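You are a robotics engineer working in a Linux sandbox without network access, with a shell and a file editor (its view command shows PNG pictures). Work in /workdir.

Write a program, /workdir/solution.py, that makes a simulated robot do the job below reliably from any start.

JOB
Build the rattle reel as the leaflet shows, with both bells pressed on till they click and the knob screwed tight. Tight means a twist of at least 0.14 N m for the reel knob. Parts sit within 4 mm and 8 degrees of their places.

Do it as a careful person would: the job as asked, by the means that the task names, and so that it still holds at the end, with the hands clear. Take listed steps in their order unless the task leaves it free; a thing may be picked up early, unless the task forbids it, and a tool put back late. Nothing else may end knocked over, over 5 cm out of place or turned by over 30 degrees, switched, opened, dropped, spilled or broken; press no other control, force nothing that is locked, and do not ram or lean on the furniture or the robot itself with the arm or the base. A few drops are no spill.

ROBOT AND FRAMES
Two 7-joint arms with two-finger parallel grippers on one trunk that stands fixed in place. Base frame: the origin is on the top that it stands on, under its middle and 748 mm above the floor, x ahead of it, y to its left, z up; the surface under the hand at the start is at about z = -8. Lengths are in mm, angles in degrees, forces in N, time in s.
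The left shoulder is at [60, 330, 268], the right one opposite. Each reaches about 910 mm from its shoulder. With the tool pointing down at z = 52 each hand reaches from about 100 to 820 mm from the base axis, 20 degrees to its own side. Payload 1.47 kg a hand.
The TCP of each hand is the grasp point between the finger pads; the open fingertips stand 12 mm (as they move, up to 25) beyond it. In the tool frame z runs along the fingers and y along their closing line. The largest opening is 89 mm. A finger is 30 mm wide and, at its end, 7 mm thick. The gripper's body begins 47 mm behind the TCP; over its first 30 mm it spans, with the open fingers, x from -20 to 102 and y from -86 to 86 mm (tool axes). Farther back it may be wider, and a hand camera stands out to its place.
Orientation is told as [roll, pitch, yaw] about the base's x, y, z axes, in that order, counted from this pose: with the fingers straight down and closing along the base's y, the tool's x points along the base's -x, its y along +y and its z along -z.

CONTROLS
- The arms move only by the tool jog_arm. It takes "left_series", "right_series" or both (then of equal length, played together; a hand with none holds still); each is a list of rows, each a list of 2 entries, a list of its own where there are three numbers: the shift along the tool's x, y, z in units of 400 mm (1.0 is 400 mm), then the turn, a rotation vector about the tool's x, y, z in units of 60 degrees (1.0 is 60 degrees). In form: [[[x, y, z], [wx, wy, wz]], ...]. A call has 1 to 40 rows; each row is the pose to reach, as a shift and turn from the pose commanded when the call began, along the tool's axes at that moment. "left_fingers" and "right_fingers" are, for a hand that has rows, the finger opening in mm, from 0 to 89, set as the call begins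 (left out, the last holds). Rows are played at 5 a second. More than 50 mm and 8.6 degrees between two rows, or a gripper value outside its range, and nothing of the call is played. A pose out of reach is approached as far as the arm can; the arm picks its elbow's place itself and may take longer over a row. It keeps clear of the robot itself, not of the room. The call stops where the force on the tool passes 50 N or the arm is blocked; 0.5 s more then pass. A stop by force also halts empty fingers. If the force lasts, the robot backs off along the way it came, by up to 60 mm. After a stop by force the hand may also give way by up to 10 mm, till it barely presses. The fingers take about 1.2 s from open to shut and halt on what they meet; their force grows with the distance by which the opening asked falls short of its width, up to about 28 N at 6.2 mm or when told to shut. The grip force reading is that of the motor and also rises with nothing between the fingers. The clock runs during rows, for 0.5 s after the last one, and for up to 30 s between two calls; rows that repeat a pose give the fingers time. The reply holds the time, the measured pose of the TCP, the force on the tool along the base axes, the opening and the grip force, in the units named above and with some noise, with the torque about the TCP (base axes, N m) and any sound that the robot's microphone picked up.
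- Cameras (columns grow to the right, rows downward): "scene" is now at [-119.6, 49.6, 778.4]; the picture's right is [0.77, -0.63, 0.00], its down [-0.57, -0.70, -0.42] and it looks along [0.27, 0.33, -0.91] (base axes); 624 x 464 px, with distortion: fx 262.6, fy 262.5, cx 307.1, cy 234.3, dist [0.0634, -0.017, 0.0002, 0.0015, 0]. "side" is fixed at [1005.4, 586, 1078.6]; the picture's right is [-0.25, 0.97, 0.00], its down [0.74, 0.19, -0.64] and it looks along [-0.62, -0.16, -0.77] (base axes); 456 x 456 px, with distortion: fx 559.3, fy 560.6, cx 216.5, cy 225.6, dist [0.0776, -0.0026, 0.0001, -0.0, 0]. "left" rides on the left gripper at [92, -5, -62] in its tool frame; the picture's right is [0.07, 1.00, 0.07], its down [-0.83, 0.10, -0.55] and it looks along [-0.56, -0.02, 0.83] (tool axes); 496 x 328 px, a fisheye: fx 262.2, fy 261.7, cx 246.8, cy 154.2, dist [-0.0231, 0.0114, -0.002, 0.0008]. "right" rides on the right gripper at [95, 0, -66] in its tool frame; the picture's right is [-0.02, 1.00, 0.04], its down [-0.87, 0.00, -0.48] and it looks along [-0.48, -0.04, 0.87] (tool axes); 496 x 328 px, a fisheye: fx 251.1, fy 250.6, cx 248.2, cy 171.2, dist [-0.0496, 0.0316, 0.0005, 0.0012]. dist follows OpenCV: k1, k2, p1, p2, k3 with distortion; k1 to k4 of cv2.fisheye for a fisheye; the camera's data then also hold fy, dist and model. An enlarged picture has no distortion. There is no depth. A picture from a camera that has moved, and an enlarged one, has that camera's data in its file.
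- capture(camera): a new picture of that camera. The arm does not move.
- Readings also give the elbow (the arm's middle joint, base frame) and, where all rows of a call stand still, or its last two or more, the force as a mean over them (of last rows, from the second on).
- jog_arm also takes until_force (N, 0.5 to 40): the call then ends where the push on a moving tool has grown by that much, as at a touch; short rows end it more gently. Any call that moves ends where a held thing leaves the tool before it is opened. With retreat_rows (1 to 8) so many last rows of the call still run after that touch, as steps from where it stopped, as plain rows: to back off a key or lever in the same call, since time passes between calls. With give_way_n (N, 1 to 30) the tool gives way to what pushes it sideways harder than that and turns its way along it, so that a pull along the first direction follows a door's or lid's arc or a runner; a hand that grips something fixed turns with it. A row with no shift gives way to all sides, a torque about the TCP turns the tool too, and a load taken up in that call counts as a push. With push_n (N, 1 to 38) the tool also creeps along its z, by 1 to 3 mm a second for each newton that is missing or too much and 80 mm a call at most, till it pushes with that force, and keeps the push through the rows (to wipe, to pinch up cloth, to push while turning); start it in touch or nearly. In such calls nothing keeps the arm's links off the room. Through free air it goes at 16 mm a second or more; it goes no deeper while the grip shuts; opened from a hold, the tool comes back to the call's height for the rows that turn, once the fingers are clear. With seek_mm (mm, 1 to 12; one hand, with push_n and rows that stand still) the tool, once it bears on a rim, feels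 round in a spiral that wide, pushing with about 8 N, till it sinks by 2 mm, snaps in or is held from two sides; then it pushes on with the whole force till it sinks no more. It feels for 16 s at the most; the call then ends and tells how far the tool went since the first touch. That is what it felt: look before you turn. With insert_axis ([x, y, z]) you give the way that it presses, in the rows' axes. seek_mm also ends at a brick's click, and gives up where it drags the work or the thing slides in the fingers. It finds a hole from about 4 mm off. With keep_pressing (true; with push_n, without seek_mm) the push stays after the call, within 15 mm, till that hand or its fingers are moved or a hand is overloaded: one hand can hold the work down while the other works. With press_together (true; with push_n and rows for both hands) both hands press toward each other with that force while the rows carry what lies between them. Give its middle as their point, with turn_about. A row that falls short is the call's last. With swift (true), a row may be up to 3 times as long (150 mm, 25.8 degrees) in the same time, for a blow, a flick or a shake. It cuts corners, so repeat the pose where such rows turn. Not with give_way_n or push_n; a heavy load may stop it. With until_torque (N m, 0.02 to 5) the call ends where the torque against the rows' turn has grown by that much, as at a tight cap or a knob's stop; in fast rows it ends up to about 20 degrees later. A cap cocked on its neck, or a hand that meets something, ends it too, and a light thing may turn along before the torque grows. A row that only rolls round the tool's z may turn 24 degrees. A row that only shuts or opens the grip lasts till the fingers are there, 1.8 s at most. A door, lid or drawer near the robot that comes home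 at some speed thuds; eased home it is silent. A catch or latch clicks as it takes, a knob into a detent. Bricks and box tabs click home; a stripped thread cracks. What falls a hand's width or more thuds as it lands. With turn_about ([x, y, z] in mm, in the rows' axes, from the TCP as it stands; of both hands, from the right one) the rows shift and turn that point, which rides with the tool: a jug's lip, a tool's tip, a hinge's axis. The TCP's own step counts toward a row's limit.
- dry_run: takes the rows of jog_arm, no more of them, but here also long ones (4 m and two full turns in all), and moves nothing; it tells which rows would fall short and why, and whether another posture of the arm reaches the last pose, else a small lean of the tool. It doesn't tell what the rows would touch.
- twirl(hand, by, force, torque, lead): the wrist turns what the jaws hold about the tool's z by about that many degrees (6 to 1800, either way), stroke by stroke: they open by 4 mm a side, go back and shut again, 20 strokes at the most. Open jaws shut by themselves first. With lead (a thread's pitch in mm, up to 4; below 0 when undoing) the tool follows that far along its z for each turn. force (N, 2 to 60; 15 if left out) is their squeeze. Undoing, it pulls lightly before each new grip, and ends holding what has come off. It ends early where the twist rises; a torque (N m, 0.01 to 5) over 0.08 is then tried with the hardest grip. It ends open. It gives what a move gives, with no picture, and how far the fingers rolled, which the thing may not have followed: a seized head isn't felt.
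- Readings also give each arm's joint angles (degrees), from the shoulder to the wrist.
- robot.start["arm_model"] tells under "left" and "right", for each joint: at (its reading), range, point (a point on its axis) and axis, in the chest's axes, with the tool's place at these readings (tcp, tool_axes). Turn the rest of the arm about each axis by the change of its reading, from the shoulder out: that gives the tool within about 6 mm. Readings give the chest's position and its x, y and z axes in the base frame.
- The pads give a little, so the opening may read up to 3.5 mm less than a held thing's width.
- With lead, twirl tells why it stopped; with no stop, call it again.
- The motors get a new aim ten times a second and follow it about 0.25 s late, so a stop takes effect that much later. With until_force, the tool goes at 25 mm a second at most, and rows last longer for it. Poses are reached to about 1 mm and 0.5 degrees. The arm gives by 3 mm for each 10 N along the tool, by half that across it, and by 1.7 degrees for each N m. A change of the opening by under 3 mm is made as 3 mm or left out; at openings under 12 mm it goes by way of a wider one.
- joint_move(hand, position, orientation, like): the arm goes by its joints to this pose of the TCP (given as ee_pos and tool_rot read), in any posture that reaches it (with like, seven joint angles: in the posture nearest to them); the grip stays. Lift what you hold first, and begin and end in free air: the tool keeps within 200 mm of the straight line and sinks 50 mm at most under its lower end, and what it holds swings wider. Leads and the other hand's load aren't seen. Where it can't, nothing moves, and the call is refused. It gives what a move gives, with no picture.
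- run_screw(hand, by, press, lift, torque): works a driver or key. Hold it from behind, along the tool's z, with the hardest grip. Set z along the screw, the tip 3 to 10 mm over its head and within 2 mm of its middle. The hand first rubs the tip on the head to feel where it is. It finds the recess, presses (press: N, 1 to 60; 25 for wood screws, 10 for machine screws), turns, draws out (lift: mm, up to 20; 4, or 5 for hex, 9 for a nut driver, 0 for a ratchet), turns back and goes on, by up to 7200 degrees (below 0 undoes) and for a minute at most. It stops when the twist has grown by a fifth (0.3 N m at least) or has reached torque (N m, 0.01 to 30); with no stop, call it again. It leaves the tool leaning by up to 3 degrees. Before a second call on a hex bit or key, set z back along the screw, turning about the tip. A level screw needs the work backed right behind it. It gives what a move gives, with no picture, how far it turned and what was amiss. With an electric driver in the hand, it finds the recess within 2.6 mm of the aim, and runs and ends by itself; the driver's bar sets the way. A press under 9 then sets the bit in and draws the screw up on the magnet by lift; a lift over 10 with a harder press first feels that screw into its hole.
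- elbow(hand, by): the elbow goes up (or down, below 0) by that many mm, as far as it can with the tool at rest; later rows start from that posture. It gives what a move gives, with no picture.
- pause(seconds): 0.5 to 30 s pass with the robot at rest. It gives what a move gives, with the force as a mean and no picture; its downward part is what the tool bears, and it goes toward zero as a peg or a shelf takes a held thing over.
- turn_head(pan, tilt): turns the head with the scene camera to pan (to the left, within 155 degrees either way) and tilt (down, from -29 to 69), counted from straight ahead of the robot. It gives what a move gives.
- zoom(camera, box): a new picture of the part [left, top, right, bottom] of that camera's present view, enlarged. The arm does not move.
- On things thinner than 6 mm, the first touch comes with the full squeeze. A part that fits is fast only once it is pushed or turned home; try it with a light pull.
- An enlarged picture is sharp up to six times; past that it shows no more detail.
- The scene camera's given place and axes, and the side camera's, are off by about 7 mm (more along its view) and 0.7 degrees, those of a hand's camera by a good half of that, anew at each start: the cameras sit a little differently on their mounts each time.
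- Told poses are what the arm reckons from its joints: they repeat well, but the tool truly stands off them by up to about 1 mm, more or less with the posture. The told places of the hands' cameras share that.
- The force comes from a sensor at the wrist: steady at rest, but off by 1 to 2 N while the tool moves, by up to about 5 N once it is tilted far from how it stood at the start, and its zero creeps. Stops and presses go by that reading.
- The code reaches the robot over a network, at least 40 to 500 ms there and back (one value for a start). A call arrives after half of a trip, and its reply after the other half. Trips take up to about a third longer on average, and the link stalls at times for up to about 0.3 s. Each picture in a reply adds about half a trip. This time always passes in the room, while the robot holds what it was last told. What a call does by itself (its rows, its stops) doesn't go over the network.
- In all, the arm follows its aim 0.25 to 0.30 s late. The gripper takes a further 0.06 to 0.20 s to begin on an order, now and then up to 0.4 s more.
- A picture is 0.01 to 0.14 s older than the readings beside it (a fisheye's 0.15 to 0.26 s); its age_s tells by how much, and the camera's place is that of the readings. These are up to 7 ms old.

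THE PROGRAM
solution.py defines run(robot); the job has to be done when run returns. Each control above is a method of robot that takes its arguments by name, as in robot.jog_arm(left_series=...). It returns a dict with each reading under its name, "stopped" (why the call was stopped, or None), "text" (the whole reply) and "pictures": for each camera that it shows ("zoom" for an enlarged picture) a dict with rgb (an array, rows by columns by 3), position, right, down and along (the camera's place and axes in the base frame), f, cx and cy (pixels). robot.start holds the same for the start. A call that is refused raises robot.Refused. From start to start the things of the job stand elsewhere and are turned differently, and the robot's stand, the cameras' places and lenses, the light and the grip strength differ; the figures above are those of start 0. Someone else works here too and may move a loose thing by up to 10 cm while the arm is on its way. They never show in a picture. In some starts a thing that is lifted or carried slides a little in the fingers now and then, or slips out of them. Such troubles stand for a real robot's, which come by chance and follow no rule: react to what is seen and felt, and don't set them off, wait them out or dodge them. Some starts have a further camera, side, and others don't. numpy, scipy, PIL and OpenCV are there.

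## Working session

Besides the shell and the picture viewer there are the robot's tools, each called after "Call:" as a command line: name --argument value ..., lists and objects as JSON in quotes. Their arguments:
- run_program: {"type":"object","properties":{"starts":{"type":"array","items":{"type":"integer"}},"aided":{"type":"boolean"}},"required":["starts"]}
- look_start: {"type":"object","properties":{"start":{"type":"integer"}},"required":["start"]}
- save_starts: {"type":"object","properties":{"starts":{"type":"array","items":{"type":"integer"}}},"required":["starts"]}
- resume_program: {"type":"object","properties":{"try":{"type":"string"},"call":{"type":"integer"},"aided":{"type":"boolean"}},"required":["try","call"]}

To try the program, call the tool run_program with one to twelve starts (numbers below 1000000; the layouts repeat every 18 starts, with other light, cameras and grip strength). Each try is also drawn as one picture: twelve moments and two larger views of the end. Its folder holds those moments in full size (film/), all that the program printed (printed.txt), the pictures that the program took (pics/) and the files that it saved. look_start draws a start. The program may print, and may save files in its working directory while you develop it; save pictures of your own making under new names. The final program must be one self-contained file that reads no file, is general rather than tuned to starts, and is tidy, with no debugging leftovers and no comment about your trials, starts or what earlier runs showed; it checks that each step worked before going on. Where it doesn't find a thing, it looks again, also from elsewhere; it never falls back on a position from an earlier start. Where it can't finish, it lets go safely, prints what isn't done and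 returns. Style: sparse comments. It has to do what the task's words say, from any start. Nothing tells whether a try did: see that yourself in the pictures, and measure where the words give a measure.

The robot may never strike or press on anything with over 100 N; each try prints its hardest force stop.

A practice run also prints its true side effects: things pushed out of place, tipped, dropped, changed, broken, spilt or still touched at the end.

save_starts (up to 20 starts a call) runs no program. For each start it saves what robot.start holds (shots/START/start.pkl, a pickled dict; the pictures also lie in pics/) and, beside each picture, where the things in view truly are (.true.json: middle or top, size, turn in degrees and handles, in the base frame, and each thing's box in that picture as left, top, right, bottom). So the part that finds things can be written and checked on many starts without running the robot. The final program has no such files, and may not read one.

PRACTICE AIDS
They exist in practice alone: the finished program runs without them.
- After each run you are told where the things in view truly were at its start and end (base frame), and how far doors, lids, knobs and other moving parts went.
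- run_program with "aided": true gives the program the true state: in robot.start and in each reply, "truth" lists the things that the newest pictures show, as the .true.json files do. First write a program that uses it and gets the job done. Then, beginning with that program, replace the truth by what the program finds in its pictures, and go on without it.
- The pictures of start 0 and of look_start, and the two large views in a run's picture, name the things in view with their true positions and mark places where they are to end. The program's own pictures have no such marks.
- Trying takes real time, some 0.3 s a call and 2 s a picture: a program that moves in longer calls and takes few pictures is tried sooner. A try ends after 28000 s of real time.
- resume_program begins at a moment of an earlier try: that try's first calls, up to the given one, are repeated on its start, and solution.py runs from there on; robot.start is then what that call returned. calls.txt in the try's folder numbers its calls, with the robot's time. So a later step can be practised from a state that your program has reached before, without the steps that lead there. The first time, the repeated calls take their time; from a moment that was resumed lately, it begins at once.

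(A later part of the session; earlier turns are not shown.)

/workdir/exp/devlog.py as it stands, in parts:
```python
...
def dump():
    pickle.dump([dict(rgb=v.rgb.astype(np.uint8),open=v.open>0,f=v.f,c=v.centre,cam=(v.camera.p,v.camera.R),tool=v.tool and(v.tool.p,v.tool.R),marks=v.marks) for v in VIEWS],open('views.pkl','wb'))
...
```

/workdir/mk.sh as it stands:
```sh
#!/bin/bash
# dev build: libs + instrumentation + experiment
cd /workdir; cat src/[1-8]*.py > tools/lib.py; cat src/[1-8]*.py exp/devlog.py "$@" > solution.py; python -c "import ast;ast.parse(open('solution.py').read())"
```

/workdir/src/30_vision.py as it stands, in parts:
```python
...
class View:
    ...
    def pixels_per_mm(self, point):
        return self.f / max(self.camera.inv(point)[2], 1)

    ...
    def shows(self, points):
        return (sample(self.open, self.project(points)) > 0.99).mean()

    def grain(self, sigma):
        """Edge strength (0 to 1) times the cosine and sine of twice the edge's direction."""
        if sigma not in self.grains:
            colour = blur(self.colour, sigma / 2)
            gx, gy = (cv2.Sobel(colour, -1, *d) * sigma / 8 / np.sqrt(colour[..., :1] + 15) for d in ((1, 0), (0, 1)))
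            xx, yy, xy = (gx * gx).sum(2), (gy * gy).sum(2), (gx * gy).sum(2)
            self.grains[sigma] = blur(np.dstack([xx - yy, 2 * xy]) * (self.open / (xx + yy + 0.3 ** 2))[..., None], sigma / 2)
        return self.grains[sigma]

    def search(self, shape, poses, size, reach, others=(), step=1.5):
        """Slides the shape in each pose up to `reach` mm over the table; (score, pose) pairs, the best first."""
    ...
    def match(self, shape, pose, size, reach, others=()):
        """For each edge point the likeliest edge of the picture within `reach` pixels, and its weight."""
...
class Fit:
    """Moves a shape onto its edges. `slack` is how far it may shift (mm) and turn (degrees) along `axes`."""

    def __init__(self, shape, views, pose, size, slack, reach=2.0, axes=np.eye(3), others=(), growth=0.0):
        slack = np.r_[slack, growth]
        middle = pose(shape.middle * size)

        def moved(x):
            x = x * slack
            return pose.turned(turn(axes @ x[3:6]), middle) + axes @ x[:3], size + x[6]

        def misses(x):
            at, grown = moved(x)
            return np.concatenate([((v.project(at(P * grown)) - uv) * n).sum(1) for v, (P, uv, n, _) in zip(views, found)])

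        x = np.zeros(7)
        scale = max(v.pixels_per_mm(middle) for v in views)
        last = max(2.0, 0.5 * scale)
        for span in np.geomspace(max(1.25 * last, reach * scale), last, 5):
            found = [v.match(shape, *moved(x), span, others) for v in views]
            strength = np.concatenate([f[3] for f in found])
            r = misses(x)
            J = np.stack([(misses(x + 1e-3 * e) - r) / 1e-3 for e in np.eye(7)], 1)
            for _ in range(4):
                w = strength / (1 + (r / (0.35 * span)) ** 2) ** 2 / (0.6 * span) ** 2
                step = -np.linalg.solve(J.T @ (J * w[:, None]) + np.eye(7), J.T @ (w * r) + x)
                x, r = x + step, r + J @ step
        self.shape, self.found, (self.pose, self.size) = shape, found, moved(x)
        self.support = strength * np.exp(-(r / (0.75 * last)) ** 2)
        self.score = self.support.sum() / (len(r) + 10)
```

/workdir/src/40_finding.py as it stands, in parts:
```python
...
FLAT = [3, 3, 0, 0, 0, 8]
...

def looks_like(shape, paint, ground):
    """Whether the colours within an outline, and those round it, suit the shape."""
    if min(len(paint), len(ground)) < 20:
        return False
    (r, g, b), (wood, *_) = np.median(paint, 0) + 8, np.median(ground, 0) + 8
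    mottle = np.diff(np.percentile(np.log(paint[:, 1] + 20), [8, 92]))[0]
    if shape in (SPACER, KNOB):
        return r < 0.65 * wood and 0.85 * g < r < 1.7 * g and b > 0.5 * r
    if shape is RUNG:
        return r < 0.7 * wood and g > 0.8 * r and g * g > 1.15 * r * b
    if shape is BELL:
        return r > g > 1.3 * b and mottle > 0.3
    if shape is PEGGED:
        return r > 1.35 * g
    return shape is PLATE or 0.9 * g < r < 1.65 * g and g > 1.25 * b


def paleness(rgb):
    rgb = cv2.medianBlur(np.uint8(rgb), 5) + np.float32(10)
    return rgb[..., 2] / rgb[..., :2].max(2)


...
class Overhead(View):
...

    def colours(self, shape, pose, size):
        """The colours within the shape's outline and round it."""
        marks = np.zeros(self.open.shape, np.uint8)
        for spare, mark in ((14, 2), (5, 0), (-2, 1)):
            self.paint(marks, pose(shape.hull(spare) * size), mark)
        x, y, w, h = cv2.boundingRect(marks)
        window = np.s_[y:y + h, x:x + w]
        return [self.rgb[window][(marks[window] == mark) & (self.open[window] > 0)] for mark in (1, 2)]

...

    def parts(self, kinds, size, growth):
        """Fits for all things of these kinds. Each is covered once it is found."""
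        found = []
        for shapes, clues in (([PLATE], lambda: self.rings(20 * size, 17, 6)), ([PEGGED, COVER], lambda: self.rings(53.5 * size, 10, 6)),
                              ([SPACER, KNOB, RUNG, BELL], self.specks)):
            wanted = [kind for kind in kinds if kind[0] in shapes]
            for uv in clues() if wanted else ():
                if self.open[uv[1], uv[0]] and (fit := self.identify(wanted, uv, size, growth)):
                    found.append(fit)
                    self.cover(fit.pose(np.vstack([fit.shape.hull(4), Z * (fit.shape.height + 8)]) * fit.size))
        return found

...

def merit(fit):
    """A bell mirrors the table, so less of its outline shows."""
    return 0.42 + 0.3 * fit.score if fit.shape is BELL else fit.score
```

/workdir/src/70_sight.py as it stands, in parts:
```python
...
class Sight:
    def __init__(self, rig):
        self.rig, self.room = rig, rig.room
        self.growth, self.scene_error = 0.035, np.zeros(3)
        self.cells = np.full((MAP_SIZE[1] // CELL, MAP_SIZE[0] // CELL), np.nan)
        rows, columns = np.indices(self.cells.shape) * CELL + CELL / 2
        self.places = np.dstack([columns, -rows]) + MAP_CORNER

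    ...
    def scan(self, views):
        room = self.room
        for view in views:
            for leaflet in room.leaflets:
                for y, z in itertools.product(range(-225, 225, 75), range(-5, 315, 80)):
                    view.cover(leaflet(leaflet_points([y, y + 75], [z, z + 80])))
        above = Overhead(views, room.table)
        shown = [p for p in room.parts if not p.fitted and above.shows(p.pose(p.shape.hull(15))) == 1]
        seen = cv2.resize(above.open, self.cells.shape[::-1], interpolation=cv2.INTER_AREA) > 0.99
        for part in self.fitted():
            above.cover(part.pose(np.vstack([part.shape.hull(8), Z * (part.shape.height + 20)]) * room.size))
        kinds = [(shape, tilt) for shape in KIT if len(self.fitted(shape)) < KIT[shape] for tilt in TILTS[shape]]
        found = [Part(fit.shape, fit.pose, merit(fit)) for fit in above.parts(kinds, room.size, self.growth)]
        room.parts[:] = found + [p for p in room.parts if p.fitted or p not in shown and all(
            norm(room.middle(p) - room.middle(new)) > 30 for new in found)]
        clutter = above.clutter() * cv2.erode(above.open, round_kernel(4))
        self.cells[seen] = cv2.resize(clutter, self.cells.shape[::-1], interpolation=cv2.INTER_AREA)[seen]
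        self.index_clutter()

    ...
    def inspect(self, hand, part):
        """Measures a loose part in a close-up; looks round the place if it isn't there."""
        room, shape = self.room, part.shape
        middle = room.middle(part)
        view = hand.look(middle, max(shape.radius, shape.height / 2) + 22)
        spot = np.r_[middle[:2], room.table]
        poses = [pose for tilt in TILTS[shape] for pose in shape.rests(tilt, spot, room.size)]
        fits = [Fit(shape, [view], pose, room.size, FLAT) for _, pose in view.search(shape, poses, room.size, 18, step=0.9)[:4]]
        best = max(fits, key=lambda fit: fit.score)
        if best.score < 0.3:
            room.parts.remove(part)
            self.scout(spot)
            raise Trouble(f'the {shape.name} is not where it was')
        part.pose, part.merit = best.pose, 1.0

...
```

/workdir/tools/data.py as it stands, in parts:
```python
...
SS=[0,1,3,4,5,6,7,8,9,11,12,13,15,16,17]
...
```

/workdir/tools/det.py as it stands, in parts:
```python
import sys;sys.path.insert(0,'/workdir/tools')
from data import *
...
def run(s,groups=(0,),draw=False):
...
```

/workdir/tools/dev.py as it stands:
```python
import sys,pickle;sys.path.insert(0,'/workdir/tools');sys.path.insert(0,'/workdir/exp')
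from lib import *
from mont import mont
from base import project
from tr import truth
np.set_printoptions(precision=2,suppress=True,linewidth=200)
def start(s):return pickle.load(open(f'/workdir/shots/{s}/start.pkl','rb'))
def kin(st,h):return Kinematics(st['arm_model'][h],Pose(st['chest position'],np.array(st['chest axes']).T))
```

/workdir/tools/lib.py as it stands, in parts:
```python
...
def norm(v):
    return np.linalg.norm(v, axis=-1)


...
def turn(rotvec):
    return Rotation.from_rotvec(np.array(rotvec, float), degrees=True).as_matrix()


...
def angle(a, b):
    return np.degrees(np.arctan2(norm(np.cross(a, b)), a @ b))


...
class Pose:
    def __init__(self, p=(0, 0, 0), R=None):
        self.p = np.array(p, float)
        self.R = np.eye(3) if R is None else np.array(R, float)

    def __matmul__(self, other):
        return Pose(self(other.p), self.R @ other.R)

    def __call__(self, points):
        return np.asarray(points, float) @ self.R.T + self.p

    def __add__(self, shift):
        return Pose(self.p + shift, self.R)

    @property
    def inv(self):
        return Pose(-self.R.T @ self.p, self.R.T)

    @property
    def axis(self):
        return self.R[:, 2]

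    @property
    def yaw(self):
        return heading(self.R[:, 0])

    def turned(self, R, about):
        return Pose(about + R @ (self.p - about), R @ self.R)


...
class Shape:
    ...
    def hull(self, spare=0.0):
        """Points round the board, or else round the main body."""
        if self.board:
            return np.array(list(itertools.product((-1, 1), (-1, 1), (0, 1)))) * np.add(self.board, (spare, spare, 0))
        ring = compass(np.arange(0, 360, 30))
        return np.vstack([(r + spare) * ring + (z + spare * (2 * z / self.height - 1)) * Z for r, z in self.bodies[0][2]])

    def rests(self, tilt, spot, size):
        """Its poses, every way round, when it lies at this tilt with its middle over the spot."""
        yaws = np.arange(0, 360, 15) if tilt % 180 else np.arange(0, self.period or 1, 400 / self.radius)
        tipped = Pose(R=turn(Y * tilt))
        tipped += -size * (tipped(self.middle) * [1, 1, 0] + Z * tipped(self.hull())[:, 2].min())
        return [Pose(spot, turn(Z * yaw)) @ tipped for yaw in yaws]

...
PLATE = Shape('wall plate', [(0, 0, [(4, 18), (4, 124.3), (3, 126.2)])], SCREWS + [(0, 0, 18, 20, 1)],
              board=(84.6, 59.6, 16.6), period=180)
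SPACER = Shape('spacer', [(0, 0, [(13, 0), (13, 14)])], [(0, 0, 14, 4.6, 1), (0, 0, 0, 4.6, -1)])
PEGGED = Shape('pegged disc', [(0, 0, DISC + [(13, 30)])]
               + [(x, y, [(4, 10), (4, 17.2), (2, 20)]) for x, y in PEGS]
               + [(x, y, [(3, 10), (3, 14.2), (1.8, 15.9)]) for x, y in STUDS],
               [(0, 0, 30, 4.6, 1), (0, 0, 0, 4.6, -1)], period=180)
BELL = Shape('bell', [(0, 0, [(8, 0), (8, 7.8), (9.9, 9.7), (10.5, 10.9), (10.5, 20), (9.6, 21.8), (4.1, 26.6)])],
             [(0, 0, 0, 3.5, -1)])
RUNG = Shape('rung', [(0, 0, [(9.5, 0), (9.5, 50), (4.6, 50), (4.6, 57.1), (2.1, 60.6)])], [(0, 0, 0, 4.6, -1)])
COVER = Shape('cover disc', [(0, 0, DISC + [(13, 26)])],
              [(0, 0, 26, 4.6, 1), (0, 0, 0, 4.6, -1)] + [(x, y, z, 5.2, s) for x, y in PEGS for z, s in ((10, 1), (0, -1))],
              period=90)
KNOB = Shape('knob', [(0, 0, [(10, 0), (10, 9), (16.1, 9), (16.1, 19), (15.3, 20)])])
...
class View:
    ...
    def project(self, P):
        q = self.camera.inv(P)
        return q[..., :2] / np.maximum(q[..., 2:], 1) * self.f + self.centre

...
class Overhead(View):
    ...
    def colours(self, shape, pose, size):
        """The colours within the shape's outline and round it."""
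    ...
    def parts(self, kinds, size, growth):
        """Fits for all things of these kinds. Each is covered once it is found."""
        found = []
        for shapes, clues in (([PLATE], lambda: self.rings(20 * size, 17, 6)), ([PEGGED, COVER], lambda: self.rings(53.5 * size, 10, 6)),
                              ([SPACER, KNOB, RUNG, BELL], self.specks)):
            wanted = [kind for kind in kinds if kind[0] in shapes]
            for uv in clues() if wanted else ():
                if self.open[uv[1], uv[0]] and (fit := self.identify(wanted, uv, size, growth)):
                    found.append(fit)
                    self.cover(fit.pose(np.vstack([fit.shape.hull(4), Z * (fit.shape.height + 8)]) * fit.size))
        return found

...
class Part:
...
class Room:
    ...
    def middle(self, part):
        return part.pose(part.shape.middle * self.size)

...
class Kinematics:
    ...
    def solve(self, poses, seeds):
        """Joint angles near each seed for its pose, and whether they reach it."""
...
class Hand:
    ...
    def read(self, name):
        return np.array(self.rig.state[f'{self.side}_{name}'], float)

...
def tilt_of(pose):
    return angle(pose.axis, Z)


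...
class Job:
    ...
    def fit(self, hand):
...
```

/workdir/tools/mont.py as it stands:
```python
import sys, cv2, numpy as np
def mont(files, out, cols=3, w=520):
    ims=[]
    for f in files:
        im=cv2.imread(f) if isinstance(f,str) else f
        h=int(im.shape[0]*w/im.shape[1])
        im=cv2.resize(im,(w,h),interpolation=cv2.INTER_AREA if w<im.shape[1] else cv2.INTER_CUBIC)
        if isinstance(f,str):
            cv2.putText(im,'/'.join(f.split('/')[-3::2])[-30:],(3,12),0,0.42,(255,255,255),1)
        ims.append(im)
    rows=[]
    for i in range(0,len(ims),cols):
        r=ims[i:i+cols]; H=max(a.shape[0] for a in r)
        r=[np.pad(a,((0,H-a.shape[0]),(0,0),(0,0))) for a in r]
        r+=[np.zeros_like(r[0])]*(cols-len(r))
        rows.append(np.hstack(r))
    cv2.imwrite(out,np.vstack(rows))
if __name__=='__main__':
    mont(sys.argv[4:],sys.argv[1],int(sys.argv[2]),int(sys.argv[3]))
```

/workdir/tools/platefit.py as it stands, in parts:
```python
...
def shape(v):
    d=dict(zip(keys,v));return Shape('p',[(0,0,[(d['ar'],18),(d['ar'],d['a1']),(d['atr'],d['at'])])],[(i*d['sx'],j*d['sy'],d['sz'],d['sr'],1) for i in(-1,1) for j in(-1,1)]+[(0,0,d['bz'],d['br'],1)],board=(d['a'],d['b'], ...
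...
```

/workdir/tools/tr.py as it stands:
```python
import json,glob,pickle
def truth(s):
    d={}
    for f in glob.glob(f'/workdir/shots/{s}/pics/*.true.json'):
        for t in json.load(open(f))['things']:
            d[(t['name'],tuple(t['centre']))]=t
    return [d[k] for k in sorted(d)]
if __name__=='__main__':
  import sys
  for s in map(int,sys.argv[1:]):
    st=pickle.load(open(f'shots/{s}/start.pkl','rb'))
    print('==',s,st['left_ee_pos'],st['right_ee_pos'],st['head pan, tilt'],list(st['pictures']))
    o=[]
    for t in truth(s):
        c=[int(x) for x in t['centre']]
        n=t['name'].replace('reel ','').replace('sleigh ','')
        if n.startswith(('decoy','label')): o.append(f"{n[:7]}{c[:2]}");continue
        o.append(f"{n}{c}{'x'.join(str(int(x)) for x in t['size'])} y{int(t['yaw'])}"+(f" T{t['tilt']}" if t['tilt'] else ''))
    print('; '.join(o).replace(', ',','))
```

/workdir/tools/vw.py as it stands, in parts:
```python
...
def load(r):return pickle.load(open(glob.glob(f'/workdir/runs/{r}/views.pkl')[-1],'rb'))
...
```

View /tmp/a.png

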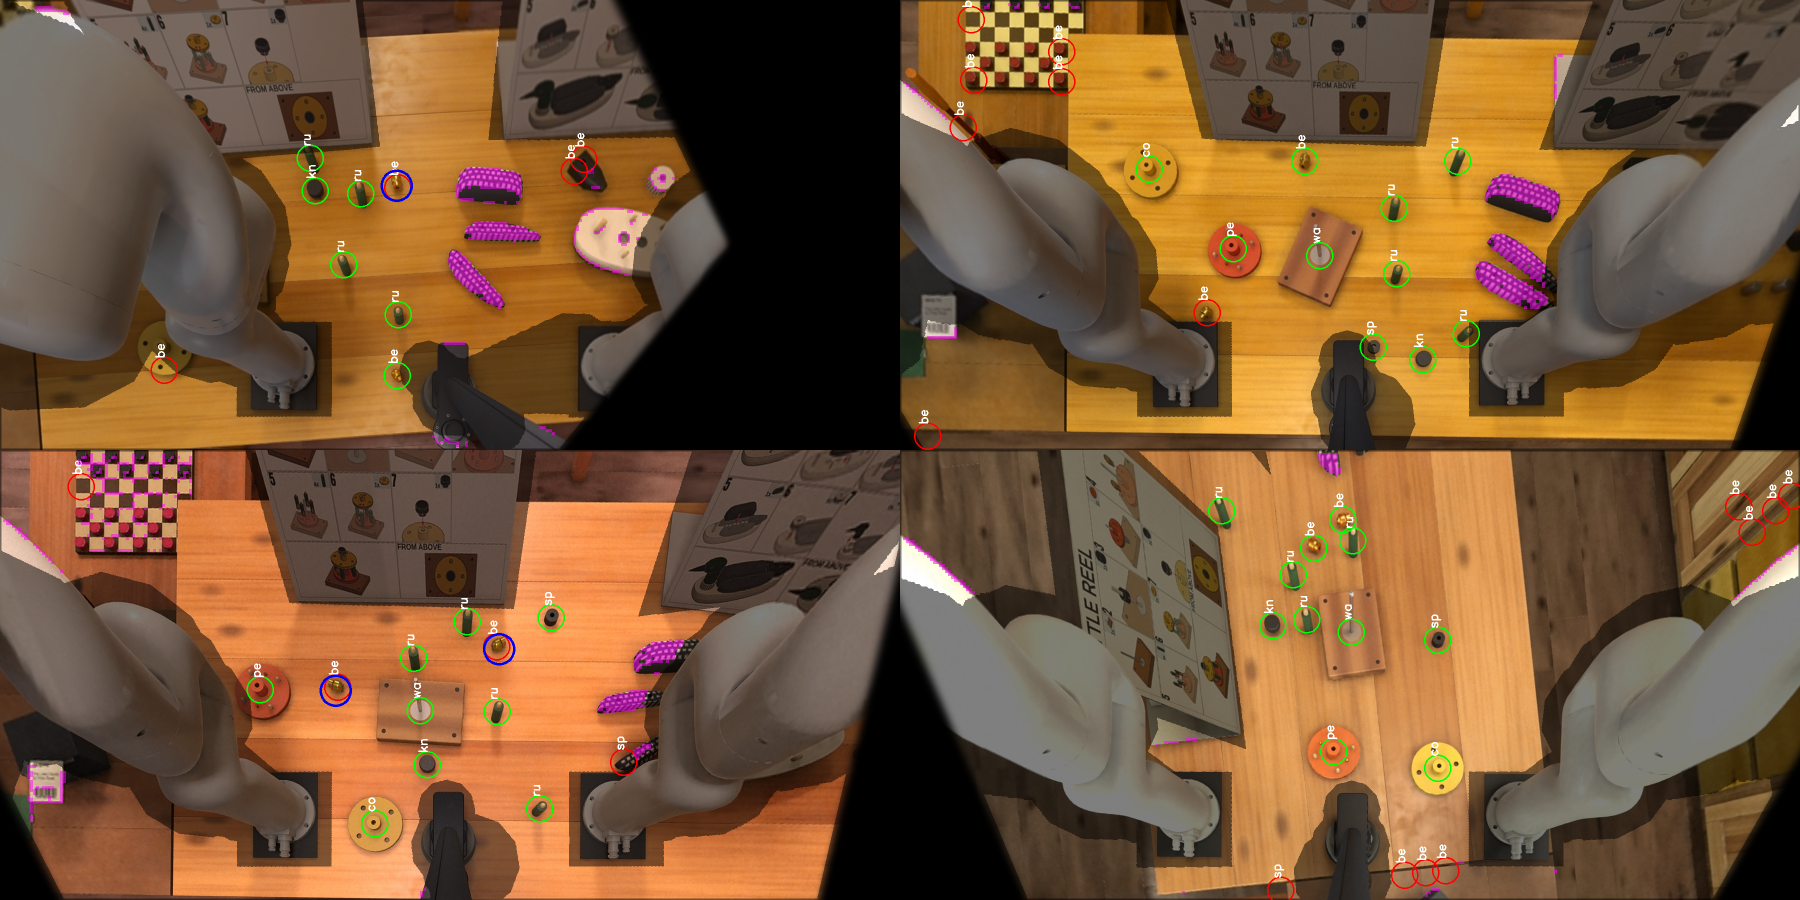

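```bash
cd /workdir && cat > tools/feat.py <<'EOF'
import sys;sys.path.insert(0,'/workdir/tools')
from det import *
from multiprocessing import Pool
def job(s):
    out=[]
    for g,A,res,miss,t,sg,T in run(s,(0,1,2,3)):
        for p,ok,n,m in res:
            if p.shape.period:continue
            uv=A.project(m);crop=lambda a:cv2.getRectSubPix(np.float32(a),(101,101),tuple(map(float,uv)))
            paint,ground=A.colours(p.shape,p.pose,sg.room.size)
            out.append(dict(s=s,g=g,name=p.shape.name,tilt=tilt_of(p.pose),ok=n==p.shape.name,merit=p.merit,rgb=crop(A.rgb),busy=crop(A.busy),open=crop(A.open),paint=paint,ground=ground,m=m))
        print(s,g,'miss',[(q.shape.name,T.middle(q).round()) for q in miss if not any(n==q.shape.name==p.shape.name and norm(m-T.middle(q))<35 for p,ok,n,m in res)],[p.shape.name for p,ok,n,m in res if p.shape.period and not ok],flush=True)
    return out
if __name__=='__main__':
    cv2.setNumThreads(1)
    with Pool(2) as P:R=sum(P.map(job,SS),[])
    pickle.dump(R,open('/tmp/feat.pkl','wb'))
EOF
OMP_NUM_THREADS=1 OPENBLAS_NUM_THREADS=1 python tools/feat.py | grep -v 'miss \[\] \[\]' | sed 's/array//g'
cat > /tmp/f.py <<'EOF'
import sys;sys.path.insert(0,'/workdir/tools')
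from dev import *
R=pickle.load(open('/tmp/feat.pkl','rb'))
B=[r for r in R if r['name']=='bell']
ims=[]
for r in sorted(B,key=lambda r:(not r['ok'],-r['merit']))[:160]:
    im=np.uint8(r['rgb']*(.6+.4*r['open'][...,None]))[10:-11,10:-11,::-1].copy();cv2.putText(im,'%d.%d %.0f'%(r['s'],r['g'],100*r['merit']),(1,9),0,.33,(0,255,0) if r['ok'] else(255,255,255));ims.append(im)
print(len(B),sum(r['ok'] for r in B));mont(ims,'/tmp/a.png',20,80)
EOF
python /tmp/f.py
```

```text
4 0 miss [('bell', ([ 141., -197.,    9.]))] []
8 1 miss [('wall plate', ([259., -40.,  13.]))] []
12 3 miss [('wall plate', ([226., -36.,   7.]))] []
184 99
```

View /tmp/a.png

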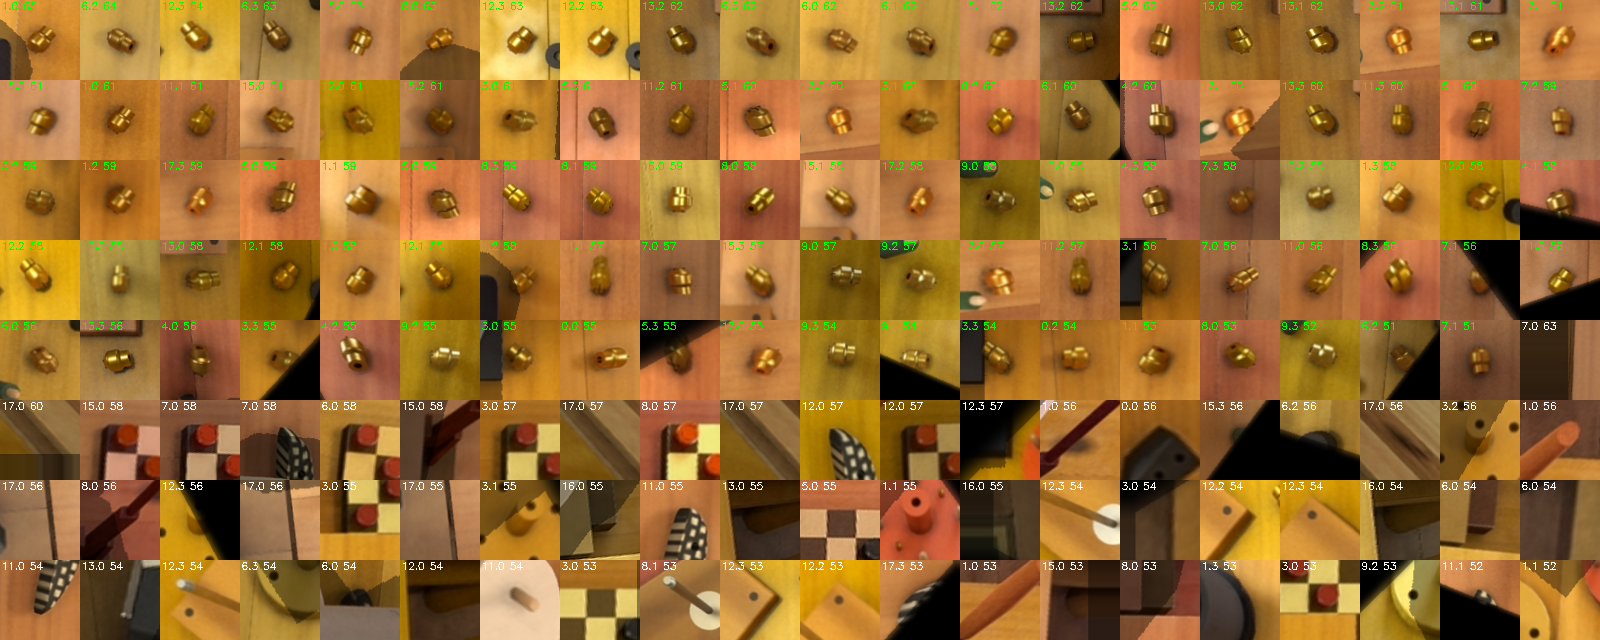

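```bash
cd /workdir && cat > /tmp/f.py <<'EOF'
import sys;sys.path.insert(0,'/workdir/tools')
from dev import *
R=pickle.load(open('/tmp/feat.pkl','rb'))
x,y=np.meshgrid(*[np.arange(-50,51)]*2);rr=np.hypot(x,y)
def feats(r):
    o=r['open']>.9;L=lambda a:np.log(a+20)
    pm=np.diff(np.percentile(L(r['paint'][:,1]),[8,92]))[0];gm=np.diff(np.percentile(L(r['ground']),[5,95],axis=0),axis=0).max()
    ring=(rr>19)&(rr<24)
    bi=np.median(r['busy'][(rr<12)]);bo=np.percentile(r['busy'][ring&o],90) if (ring&o).any() else 1
    g=np.median(r['ground'],0)+8;p=np.median(r['paint'],0)+8
    return pm,gm,bi,bo,bo/bi,gm/pm,o[rr<20].mean(),g[0]/g[2],p[1]/p[2],p[0]/g[0],r['merit']
print('pm gm bi bo bo/bi gm/pm open g_r/b p_g/b p/g merit')
for name in('bell','spacer','rung','knob'):
  for ok in(1,0):
    F=np.array([feats(r) for r in R if r['name']==name and r['ok']==ok])
    if len(F):
        print(name,ok,len(F))
        for q in((0,5,50,95,100) if name=='bell' else(0,50,100)):print('   ',q,np.percentile(F,q,axis=0))
F=np.array([feats(r) for r in R if r['name']=='bell']);ok=np.array([r['ok'] for r in R if r['name']=='bell'])
for th in(.5,.6,.7,.8,.9,1):print(th,(F[ok,4]<th).sum(),(F[~ok,4]<th).sum())
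EOF
python /tmp/f.py
```

```text
pm gm bi bo bo/bi gm/pm open g_r/b p_g/b p/g merit
bell 1 99
    0 [0.32 0.13 0.18 0.06 0.1  0.14 0.58 1.88 2.23 0.53 0.51]
    5 [0.51 0.16 0.25 0.08 0.13 0.18 0.82 2.11 2.66 0.6  0.54]
    50 [0.8  0.31 0.43 0.14 0.35 0.39 1.   2.77 3.83 0.75 0.58]
    95 [1.15 0.7  0.74 0.43 1.1  0.93 1.   6.65 8.09 0.97 0.63]
    100 [ 1.26  1.35  1.06  0.69  1.65  1.78  1.   17.68  9.15  1.09  0.65]
bell 0 85
    0 [0.22 0.09 0.03 0.06 0.15 0.15 0.2  1.41 1.17 0.28 0.5 ]
    5 [0.29 0.3  0.04 0.11 0.31 0.41 0.31 1.85 1.34 0.35 0.51]
    50 [0.61 0.9  0.15 0.42 2.69 1.41 1.   2.9  1.74 0.71 0.54]
    95 [ 1.28  1.58  0.53  0.94 16.15  3.64  1.   10.59  5.3   1.04  0.58]
    100 [ 1.45  2.2   0.64  1.02 22.19  5.07  1.   17.05 11.13  1.61  0.63]
spacer 1 44
    0 [0.18 0.14 0.09 0.06 0.26 0.18 0.36 1.71 1.03 0.29 0.62]
    50 [0.62 0.27 0.27 0.13 0.5  0.45 1.   2.72 1.13 0.38 0.8 ]
    100 [ 1.06  1.03  0.45  0.41  1.24  4.57  1.   14.7   1.36  0.49  0.87]
spacer 0 16
    0 [0.05 0.28 0.05 0.12 0.25 0.31 0.33 1.32 0.97 0.24 0.51]
    50 [0.31 0.7  0.18 0.38 1.86 1.53 0.73 2.95 1.19 0.5  0.59]
    100 [ 1.18  1.88  0.65  0.92  9.62 20.43  1.    8.67  1.79  0.83  0.63]
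rung 1 165
    0 [0.21 0.1  0.08 0.08 0.12 0.13 0.12 1.9  1.28 0.23 0.58]
    50 [0.75 0.34 0.32 0.48 1.58 0.47 1.   2.73 1.6  0.34 0.77]
    100 [ 1.14  1.4   0.66  0.93  7.62  4.79  1.   17.87  2.05  0.52  0.86]
rung 0 3
    0 [0.2  0.22 0.07 0.22 1.75 0.81 0.   1.28 1.2  0.24 0.53]
    50 [0.22 0.82 0.08 0.73 3.35 1.   0.37 2.63 1.41 0.36 0.55]
    100 [1.37 1.11 0.53 0.93 8.8  4.08 0.69 3.78 1.56 0.58 0.81]
knob 1 44
    0 [0.06 0.16 0.01 0.11 5.51 0.36 0.77 1.99 1.01 0.31 0.54]
    50 [ 0.39  0.34  0.03  0.61 15.71  0.73  1.    2.62  1.14  0.4   0.77]
    100 [ 0.76  1.17  0.12  0.78 37.15  6.62  1.   13.39  1.26  0.51  0.86]
knob 0 2
    0 [0.14 0.21 0.03 0.38 0.77 0.22 0.26 2.47 1.05 0.36 0.54]
    50 [0.66 0.24 0.26 0.44 8.67 0.87 0.34 5.28 1.08 0.39 0.55]
    100 [ 1.18  0.26  0.49  0.49 16.56  1.53  0.41  8.1   1.11  0.41  0.56]
0.5 65 6
0.6 73 7
0.7 79 7
0.8 84 8
0.9 86 9
1 89 9
```

```bash
cd /workdir && python - <<'EOF'
import re
def sub(f,a,b):
    s=open(f).read();assert s.count(a)==1,(f,a,s.count(a));open(f,'w').write(s.replace(a,b))
def between(f,a,b,new):
    s=open(f).read();i=s.index(a);j=s.index(b,i) if b else len(s);open(f,'w').write(s[:i]+new+s[j:])
open('tools/ed.py','w').write('''def sub(f,a,b):
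    f=path(f);s=open(f).read();assert s.count(a)==1,(f,a,s.count(a));open(f,'w').write(s.replace(a,b))
def between(f,a,b,new):
    f=path(f);s=open(f).read();i=s.index(a);j=s.index(b,i) if b else len(s);open(f,'w').write(s[:i]+new+s[j:])
def path(f):
    import glob
    return glob.glob(f'/workdir/src/{f}_*.py')[0] if isinstance(f,int) else '/workdir/'+f
''')
F='src/40_finding.py'
between(F,'def looks_like','def paleness','''def looks_like(shape, view, pose, size):
    """Whether the colours within the shape's outline, and those round it, suit it."""
    paint, ground = view.patches(view.rgb, shape, pose, size)
    if min(len(paint), len(ground)) < 20:
        return False
    (r, g, b), (wood, *_) = np.median(paint, 0) + 8, np.median(ground, 0) + 8
    if shape in (SPACER, KNOB):
        return r < 0.65 * wood and 0.85 * g < r < 1.7 * g and b > 0.5 * r
    if shape is RUNG:
        return r < 0.7 * wood and g > 0.8 * r and g * g > 1.15 * r * b
    if shape is BELL:
        return r > g > 1.8 * b and np.ptp(np.percentile(np.log(paint[:, 1] + 20), [8, 92])) > 0.3
    if shape is PEGGED:
        return r > 1.35 * g
    return shape is PLATE or 0.9 * g < r < 1.65 * g and g > 1.25 * b


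''')
between(F,'    def colours(','    def parts(','''    def merit(self, fit):
        """A bell mirrors the table, so less of its outline shows; it is told by its glints on a calm ground."""
        if self.shows(fit.pose(fit.shape.hull() * fit.size)) < 0.5:
            return 0
        if fit.shape is not BELL:
            return fit.score
        within, around = (np.r_[busy, 0.1] for busy in self.patches(self.busy, BELL, fit.pose, fit.size))
        return 0.42 + 0.3 * fit.score + 0.12 * np.log((np.median(within) + 0.01) / (np.percentile(around, 88) + 0.01))

    def identify(self, kinds, uv, size, growth):
        """The best fit among these (shape, tilt) for the thing at this pixel, if any is good."""
        fits = []
        for shape, tilt in kinds:
            spot = self.spot(uv, 10 if tilt or shape in (PEGGED, COVER) else shape.middle[2])
            sizes = size + growth * np.array([-1, 0, 1]) if growth and shape.period else [size]
            tries = [(*self.search(shape, shape.rests(tilt, spot, s), s, 4.5 if shape.period else 4 + shape.height / 4)[0], s)
                     for s in sizes]
            score, pose, grown = max(tries, key=lambda t: t[0])
            if score > 0.2 and looks_like(shape, self, pose, grown):
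                fits.append(Fit(shape, self, pose, grown, FLAT, growth=growth / 2))
        best = max(fits, key=self.merit, default=None)
        return best if best and self.merit(best) > 0.52 else None

''')
between(F,'\n\ndef merit(fit)',None,'\n\n')
V='src/30_vision.py'
sub(V,'''    def grain(self''','''    def patches(self, image, shape, pose, size):
        """The image's pixels within the shape's outline, and those round it."""
        marks = np.zeros(self.open.shape, np.uint8)
        for spare, mark in ((14, 2), (5, 0), (-2, 1)):
            self.paint(marks, pose(shape.hull(spare) * size), mark)
        x, y, w, h = cv2.boundingRect(marks)
        window = np.s_[y:y + h, x:x + w]
        return [image[window][(marks[window] == mark) & (self.open[window] > 0)] for mark in (1, 2)]

    def grain(self''')
between(V,'    def __init__(self, shape, views',None,'''    def __init__(self, shape, view, pose, size, slack, reach=2.0, axes=np.eye(3), others=(), growth=0.0):
        slack = np.r_[slack, growth]
        middle = pose(shape.middle * size)

        def moved(x):
            x = x * slack
            return pose.turned(turn(axes @ x[3:6]), middle) + axes @ x[:3], size + x[6]

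        def misses(x):
            at, grown = moved(x)
            return ((view.project(at(P * grown)) - uv) * normals).sum(1)

        x = np.zeros(7)
        scale = view.pixels_per_mm(middle)
        last = max(2.0, 0.5 * scale)
        for span in np.geomspace(max(1.25 * last, reach * scale), last, 5):
            P, uv, normals, strength = view.match(shape, *moved(x), span, others)
            r = misses(x)
            J = np.stack([(misses(x + 1e-3 * e) - r) / 1e-3 for e in np.eye(7)], 1)
            for _ in range(4):
                w = strength / (1 + (r / (0.35 * span)) ** 2) ** 2 / (0.6 * span) ** 2
                step = -np.linalg.solve(J.T @ (J * w[:, None]) + np.eye(7), J.T @ (w * r) + x)
                x, r = x + step, r + J @ step
        self.shape, self.points, (self.pose, self.size) = shape, P, moved(x)
        self.support = strength * np.exp(-(r / (0.75 * last)) ** 2)
        self.score = self.support.sum() / (len(r) + 10)


''')
S='src/70_sight.py'
sub(S,'merit(fit))','above.merit(fit))')
sub(S,'Fit(shape, [view], pose, room.size, FLAT)','Fit(shape, view, pose, room.size, FLAT)')
EOF
./mk.sh; OMP_NUM_THREADS=1 OPENBLAS_NUM_THREADS=1 python tools/feat.py | grep -v 'miss \[\] \[\]' | sed 's/array//g'; python - <<'EOF'
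import pickle,numpy as np
R=pickle.load(open('/tmp/feat.pkl','rb'))
for n in('bell','spacer','rung','knob'):
    t=sorted(round(r['merit']*100) for r in R if r['name']==n and r['ok'])
    print(n,len(t),t[:8],t[-1],'false',[(r['s'],r['g'],round(r['merit']*100),round(r['tilt'])) for r in R if r['name']==n and not r['ok']])
EOF
```

```text
bell 99 [51, 51, 52, 53, 53, 54, 54, 54] 65 false [(0, 0, 50, 94), (0, 0, 56, 94), (0, 0, 50, 0), (0, 2, 50, 94), (1, 0, 56, 94), (1, 0, 53, 94), (1, 0, 56, 0), (1, 1, 55, 94), (1, 1, 52, 94), (1, 2, 52, 94), (1, 3, 53, 94), (3, 0, 53, 0), (3, 0, 55, 0), (3, 0, 57, 0), (3, 0, 51, 94), (3, 0, 53, 94), (3, 0, 54, 94), (3, 1, 55, 94), (3, 1, 52, 94), (3, 2, 56, 94), (4, 0, 52, 94), (5, 0, 55, 94), (5, 1, 52, 94), (5, 1, 52, 94), (5, 1, 51, 94), (6, 0, 52, 0), (6, 0, 58, 0), (6, 0, 54, 94), (6, 0, 54, 0), (6, 0, 54, 94), (6, 2, 56, 0), (6, 3, 54, 94), (7, 0, 58, 0), (7, 0, 58, 94), (7, 0, 63, 94), (8, 0, 56, 94), (8, 0, 57, 0), (8, 0, 53, 94), (8, 1, 53, 94), (8, 1, 51, 94), (9, 0, 51, 94), (9, 2, 53, 94), (11, 0, 51, 0), (11, 0, 55, 94), (11, 0, 54, 94), (11, 0, 52, 0), (11, 0, 51, 94), (11, 0, 54, 94), (11, 1, 52, 0), (12, 0, 57, 0), (12, 0, 57, 0), (12, 0, 51, 0), (12, 0, 54, 94), (12, 0, 51, 94), (12, 2, 54, 94), (12, 2, 53, 94), (12, 3, 53, 94), (12, 3, 54, 94), (12, 3, 54, 94), (12, 3, 51, 94), (12, 3, 54, 94), (12, 3, 57, 94), (12, 3, 56, 94), (12, 3, 50, 94), (13, 0, 52, 94), (13, 0, 55, 94), (13, 0, 54, 94), (15, 0, 58, 94), (15, 0, 58, 0), (15, 0, 52, 94), (15, 0, 53, 94), (15, 3, 56, 94), (16, 0, 55, 94), (16, 0, 54, 94), (16, 0, 51, 94), (16, 0, 51, 94), (16, 0, 55, 94), (17, 0, 56, 94), (17, 0, 57, 94), (17, 0, 57, 94), (17, 0, 60, 94), (17, 0, 55, 94), (17, 0, 56, 94), (17, 0, 56, 94), (17, 3, 53, 0)]
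spacer 44 [62, 67, 72, 73, 73, 74, 74, 75] 87 false [(4, 0, 55, 90), (5, 0, 52, 90), (6, 3, 60, 90), (8, 0, 61, 90), (9, 0, 63, 90), (9, 1, 56, 90), (9, 2, 61, 90), (9, 2, 61, 90), (11, 0, 57, 90), (11, 0, 51, 90), (11, 0, 61, 90), (11, 1, 63, 90), (12, 2, 51, 90), (13, 0, 53, 90), (13, 0, 62, 90), (17, 0, 51, 90)]
rung 165 [58, 61, 62, 62, 63, 64, 66, 66] 86 false [(13, 0, 53, 90), (15, 0, 55, 90), (17, 2, 81, 90)]
knob 44 [54, 67, 67, 69, 69, 70, 70, 71] 86 false [(0, 2, 54, 0), (9, 0, 56, 0)]multiprocessing.pool.RemoteTraceback: 
"""
Traceback (most recent call last):
  File "/workdir/tools/feat.py", line 10, in job
    paint,ground=A.colours(p.shape,p.pose,sg.room.size)
                 ^^^^^^^^^
AttributeError: 'Overhead' object has no attribute 'colours'. Did you mean: 'colour'?
"""

The above exception was the direct cause of the following exception:

Traceback (most recent call last):
  File "/workdir/tools/feat.py", line 16, in <module>
    with Pool(2) as P:R=sum(P.map(job,SS),[])
                            ~~~~~^^^^^^^^
AttributeError: 'Overhead' object has no attribute 'colours'
```

```bash
cd /workdir && sed -i 's/A.colours(p.shape/A.patches(A.rgb,p.shape/' tools/feat.py && cat >> tools/feat.py <<'EOF'
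    for n in('bell','spacer','rung','knob'):
        t=sorted(round(r['merit']*100) for r in R if r['name']==n and r['ok'])
        print(n,len(t),t[:12],t[-1],'false',' '.join('%d.%d:%d/%d'%(r['s'],r['g'],round(r['merit']*100),round(r['tilt'])) for r in R if r['name']==n and not r['ok']))
EOF
OMP_NUM_THREADS=1 OPENBLAS_NUM_THREADS=1 python tools/feat.py | grep -v 'miss \[\] \[\]' | sed 's/array//g'
```

```text
4 0 miss [('bell', ([ 141., -197.,    9.]))] []
1 1 miss [('cover disc', ([222., 203.,   3.]))] []
8 1 miss [('wall plate', ([259., -40.,  13.]))] []
12 3 miss [('wall plate', ([226., -36.,   7.]))] []
15 2 miss [('cover disc', ([386., 248.,   5.]))] []
bell 99 [0, 0, 0, 0, 0, 0, 0, 0, 0, 0, 0, 0] 0 false 0.2:0/94 1.1:0/94 3.1:0/94 8.0:0/0 8.1:0/94 9.2:0/94 12.2:0/94 15.0:0/0 15.2:0/94
spacer 43 [0, 0, 0, 0, 0, 0, 0, 0, 0, 0, 0, 0] 0 false 0.2:0/90 4.0:0/90 5.0:0/90 5.2:0/90 5.3:0/90 6.3:0/90 8.0:0/90 9.0:0/90 9.2:0/90 9.2:0/90 11.0:0/90 11.0:0/90 11.0:0/90 11.1:0/90 13.0:0/90 13.0:0/90 13.3:0/90 15.0:0/90
rung 149 [0, 0, 0, 0, 0, 0, 0, 0, 0, 0, 0, 0] 0 false 15.0:0/90
knob 44 [0, 0, 0, 0, 0, 0, 0, 0, 0, 0, 0, 0] 0 false 
```

```bash
cd /workdir && python - <<'EOF'
import sys;sys.path.insert(0,'tools')
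from ed import *
sub(40,'''        if self.shows(fit.pose(fit.shape.hull() * fit.size)) < 0.5:
            return 0
        if fit.shape is not BELL:
            return fit.score
''','''        doubt = 0.1 * (1 - self.shows(fit.pose(fit.shape.hull() * fit.size)))
        if fit.shape is not BELL:
            return fit.score - doubt - 0.11 * (fit.pose.tilt > 45)
''')
sub(40,"return 0.42 + 0.3 * fit.score + 0.12","return 0.42 + 0.3 * fit.score - doubt + 0.12")
sub(40,'''        best = max(fits, key=self.merit, default=None)
        return best if best and self.merit(best) > 0.52 else None
''','''        return max(fits, key=self.merit, default=None)
''')
sub(40,"for the thing at this pixel, if any is good.","for the thing at this pixel, if there is any.")
sub(40,'"""Fits for all things of these kinds. Each','"""All things of these kinds. Each')
sub(40,'''(fit := self.identify(wanted, uv, size, growth)):
                    found.append(fit)''','''(fit := self.identify(wanted, uv, size, growth)) and self.merit(fit) > 0.52:
                    found.append(Part(fit.shape, fit.pose, min(self.merit(fit), 0.9)))''')
sub(10,'''    def turned(''','''    @property
    def tilt(self):
        return angle(self.axis, Z)

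    def turned(''')
EOF
./mk.sh; OMP_NUM_THREADS=1 OPENBLAS_NUM_THREADS=1 python tools/feat.py | grep -v 'miss \[\] \[\]' | sed 's/array//g'
```

```text
multiprocessing.pool.RemoteTraceback: 
"""
Traceback (most recent call last):
  File "/workdir/tools/feat.py", line 6, in job
    for g,A,res,miss,t,sg,T in run(s,(0,1,2,3)):
                               ~~~^^^^^^^^^^^^^
  File "/workdir/tools/det.py", line 13, in run
    Overhead.__init__=oi;t=time.time();sg.scan(G[g]);t=time.time()-t;Overhead.__init__=_o
                                       ~~~~~~~^^^^^^
  File "/workdir/tools/lib.py", line 959, in scan
    found = [Part(fit.shape, fit.pose, above.merit(fit)) for fit in above.parts(kinds, room.size, self.growth)]
                                       ~~~~~~~~~~~^^^^^
  File "/workdir/tools/lib.py", line 501, in merit
    doubt = 0.1 * (1 - self.shows(fit.pose(fit.shape.hull() * fit.size)))
                                                              ^^^^^^^^
AttributeError: 'Part' object has no attribute 'size'
"""

The above exception was the direct cause of the following exception:

Traceback (most recent call last):
  File "/workdir/tools/feat.py", line 16, in <module>
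    with Pool(2) as P:R=sum(P.map(job,SS),[])
                            ~~~~~^^^^^^^^
AttributeError: 'Part' object has no attribute 'size'
```

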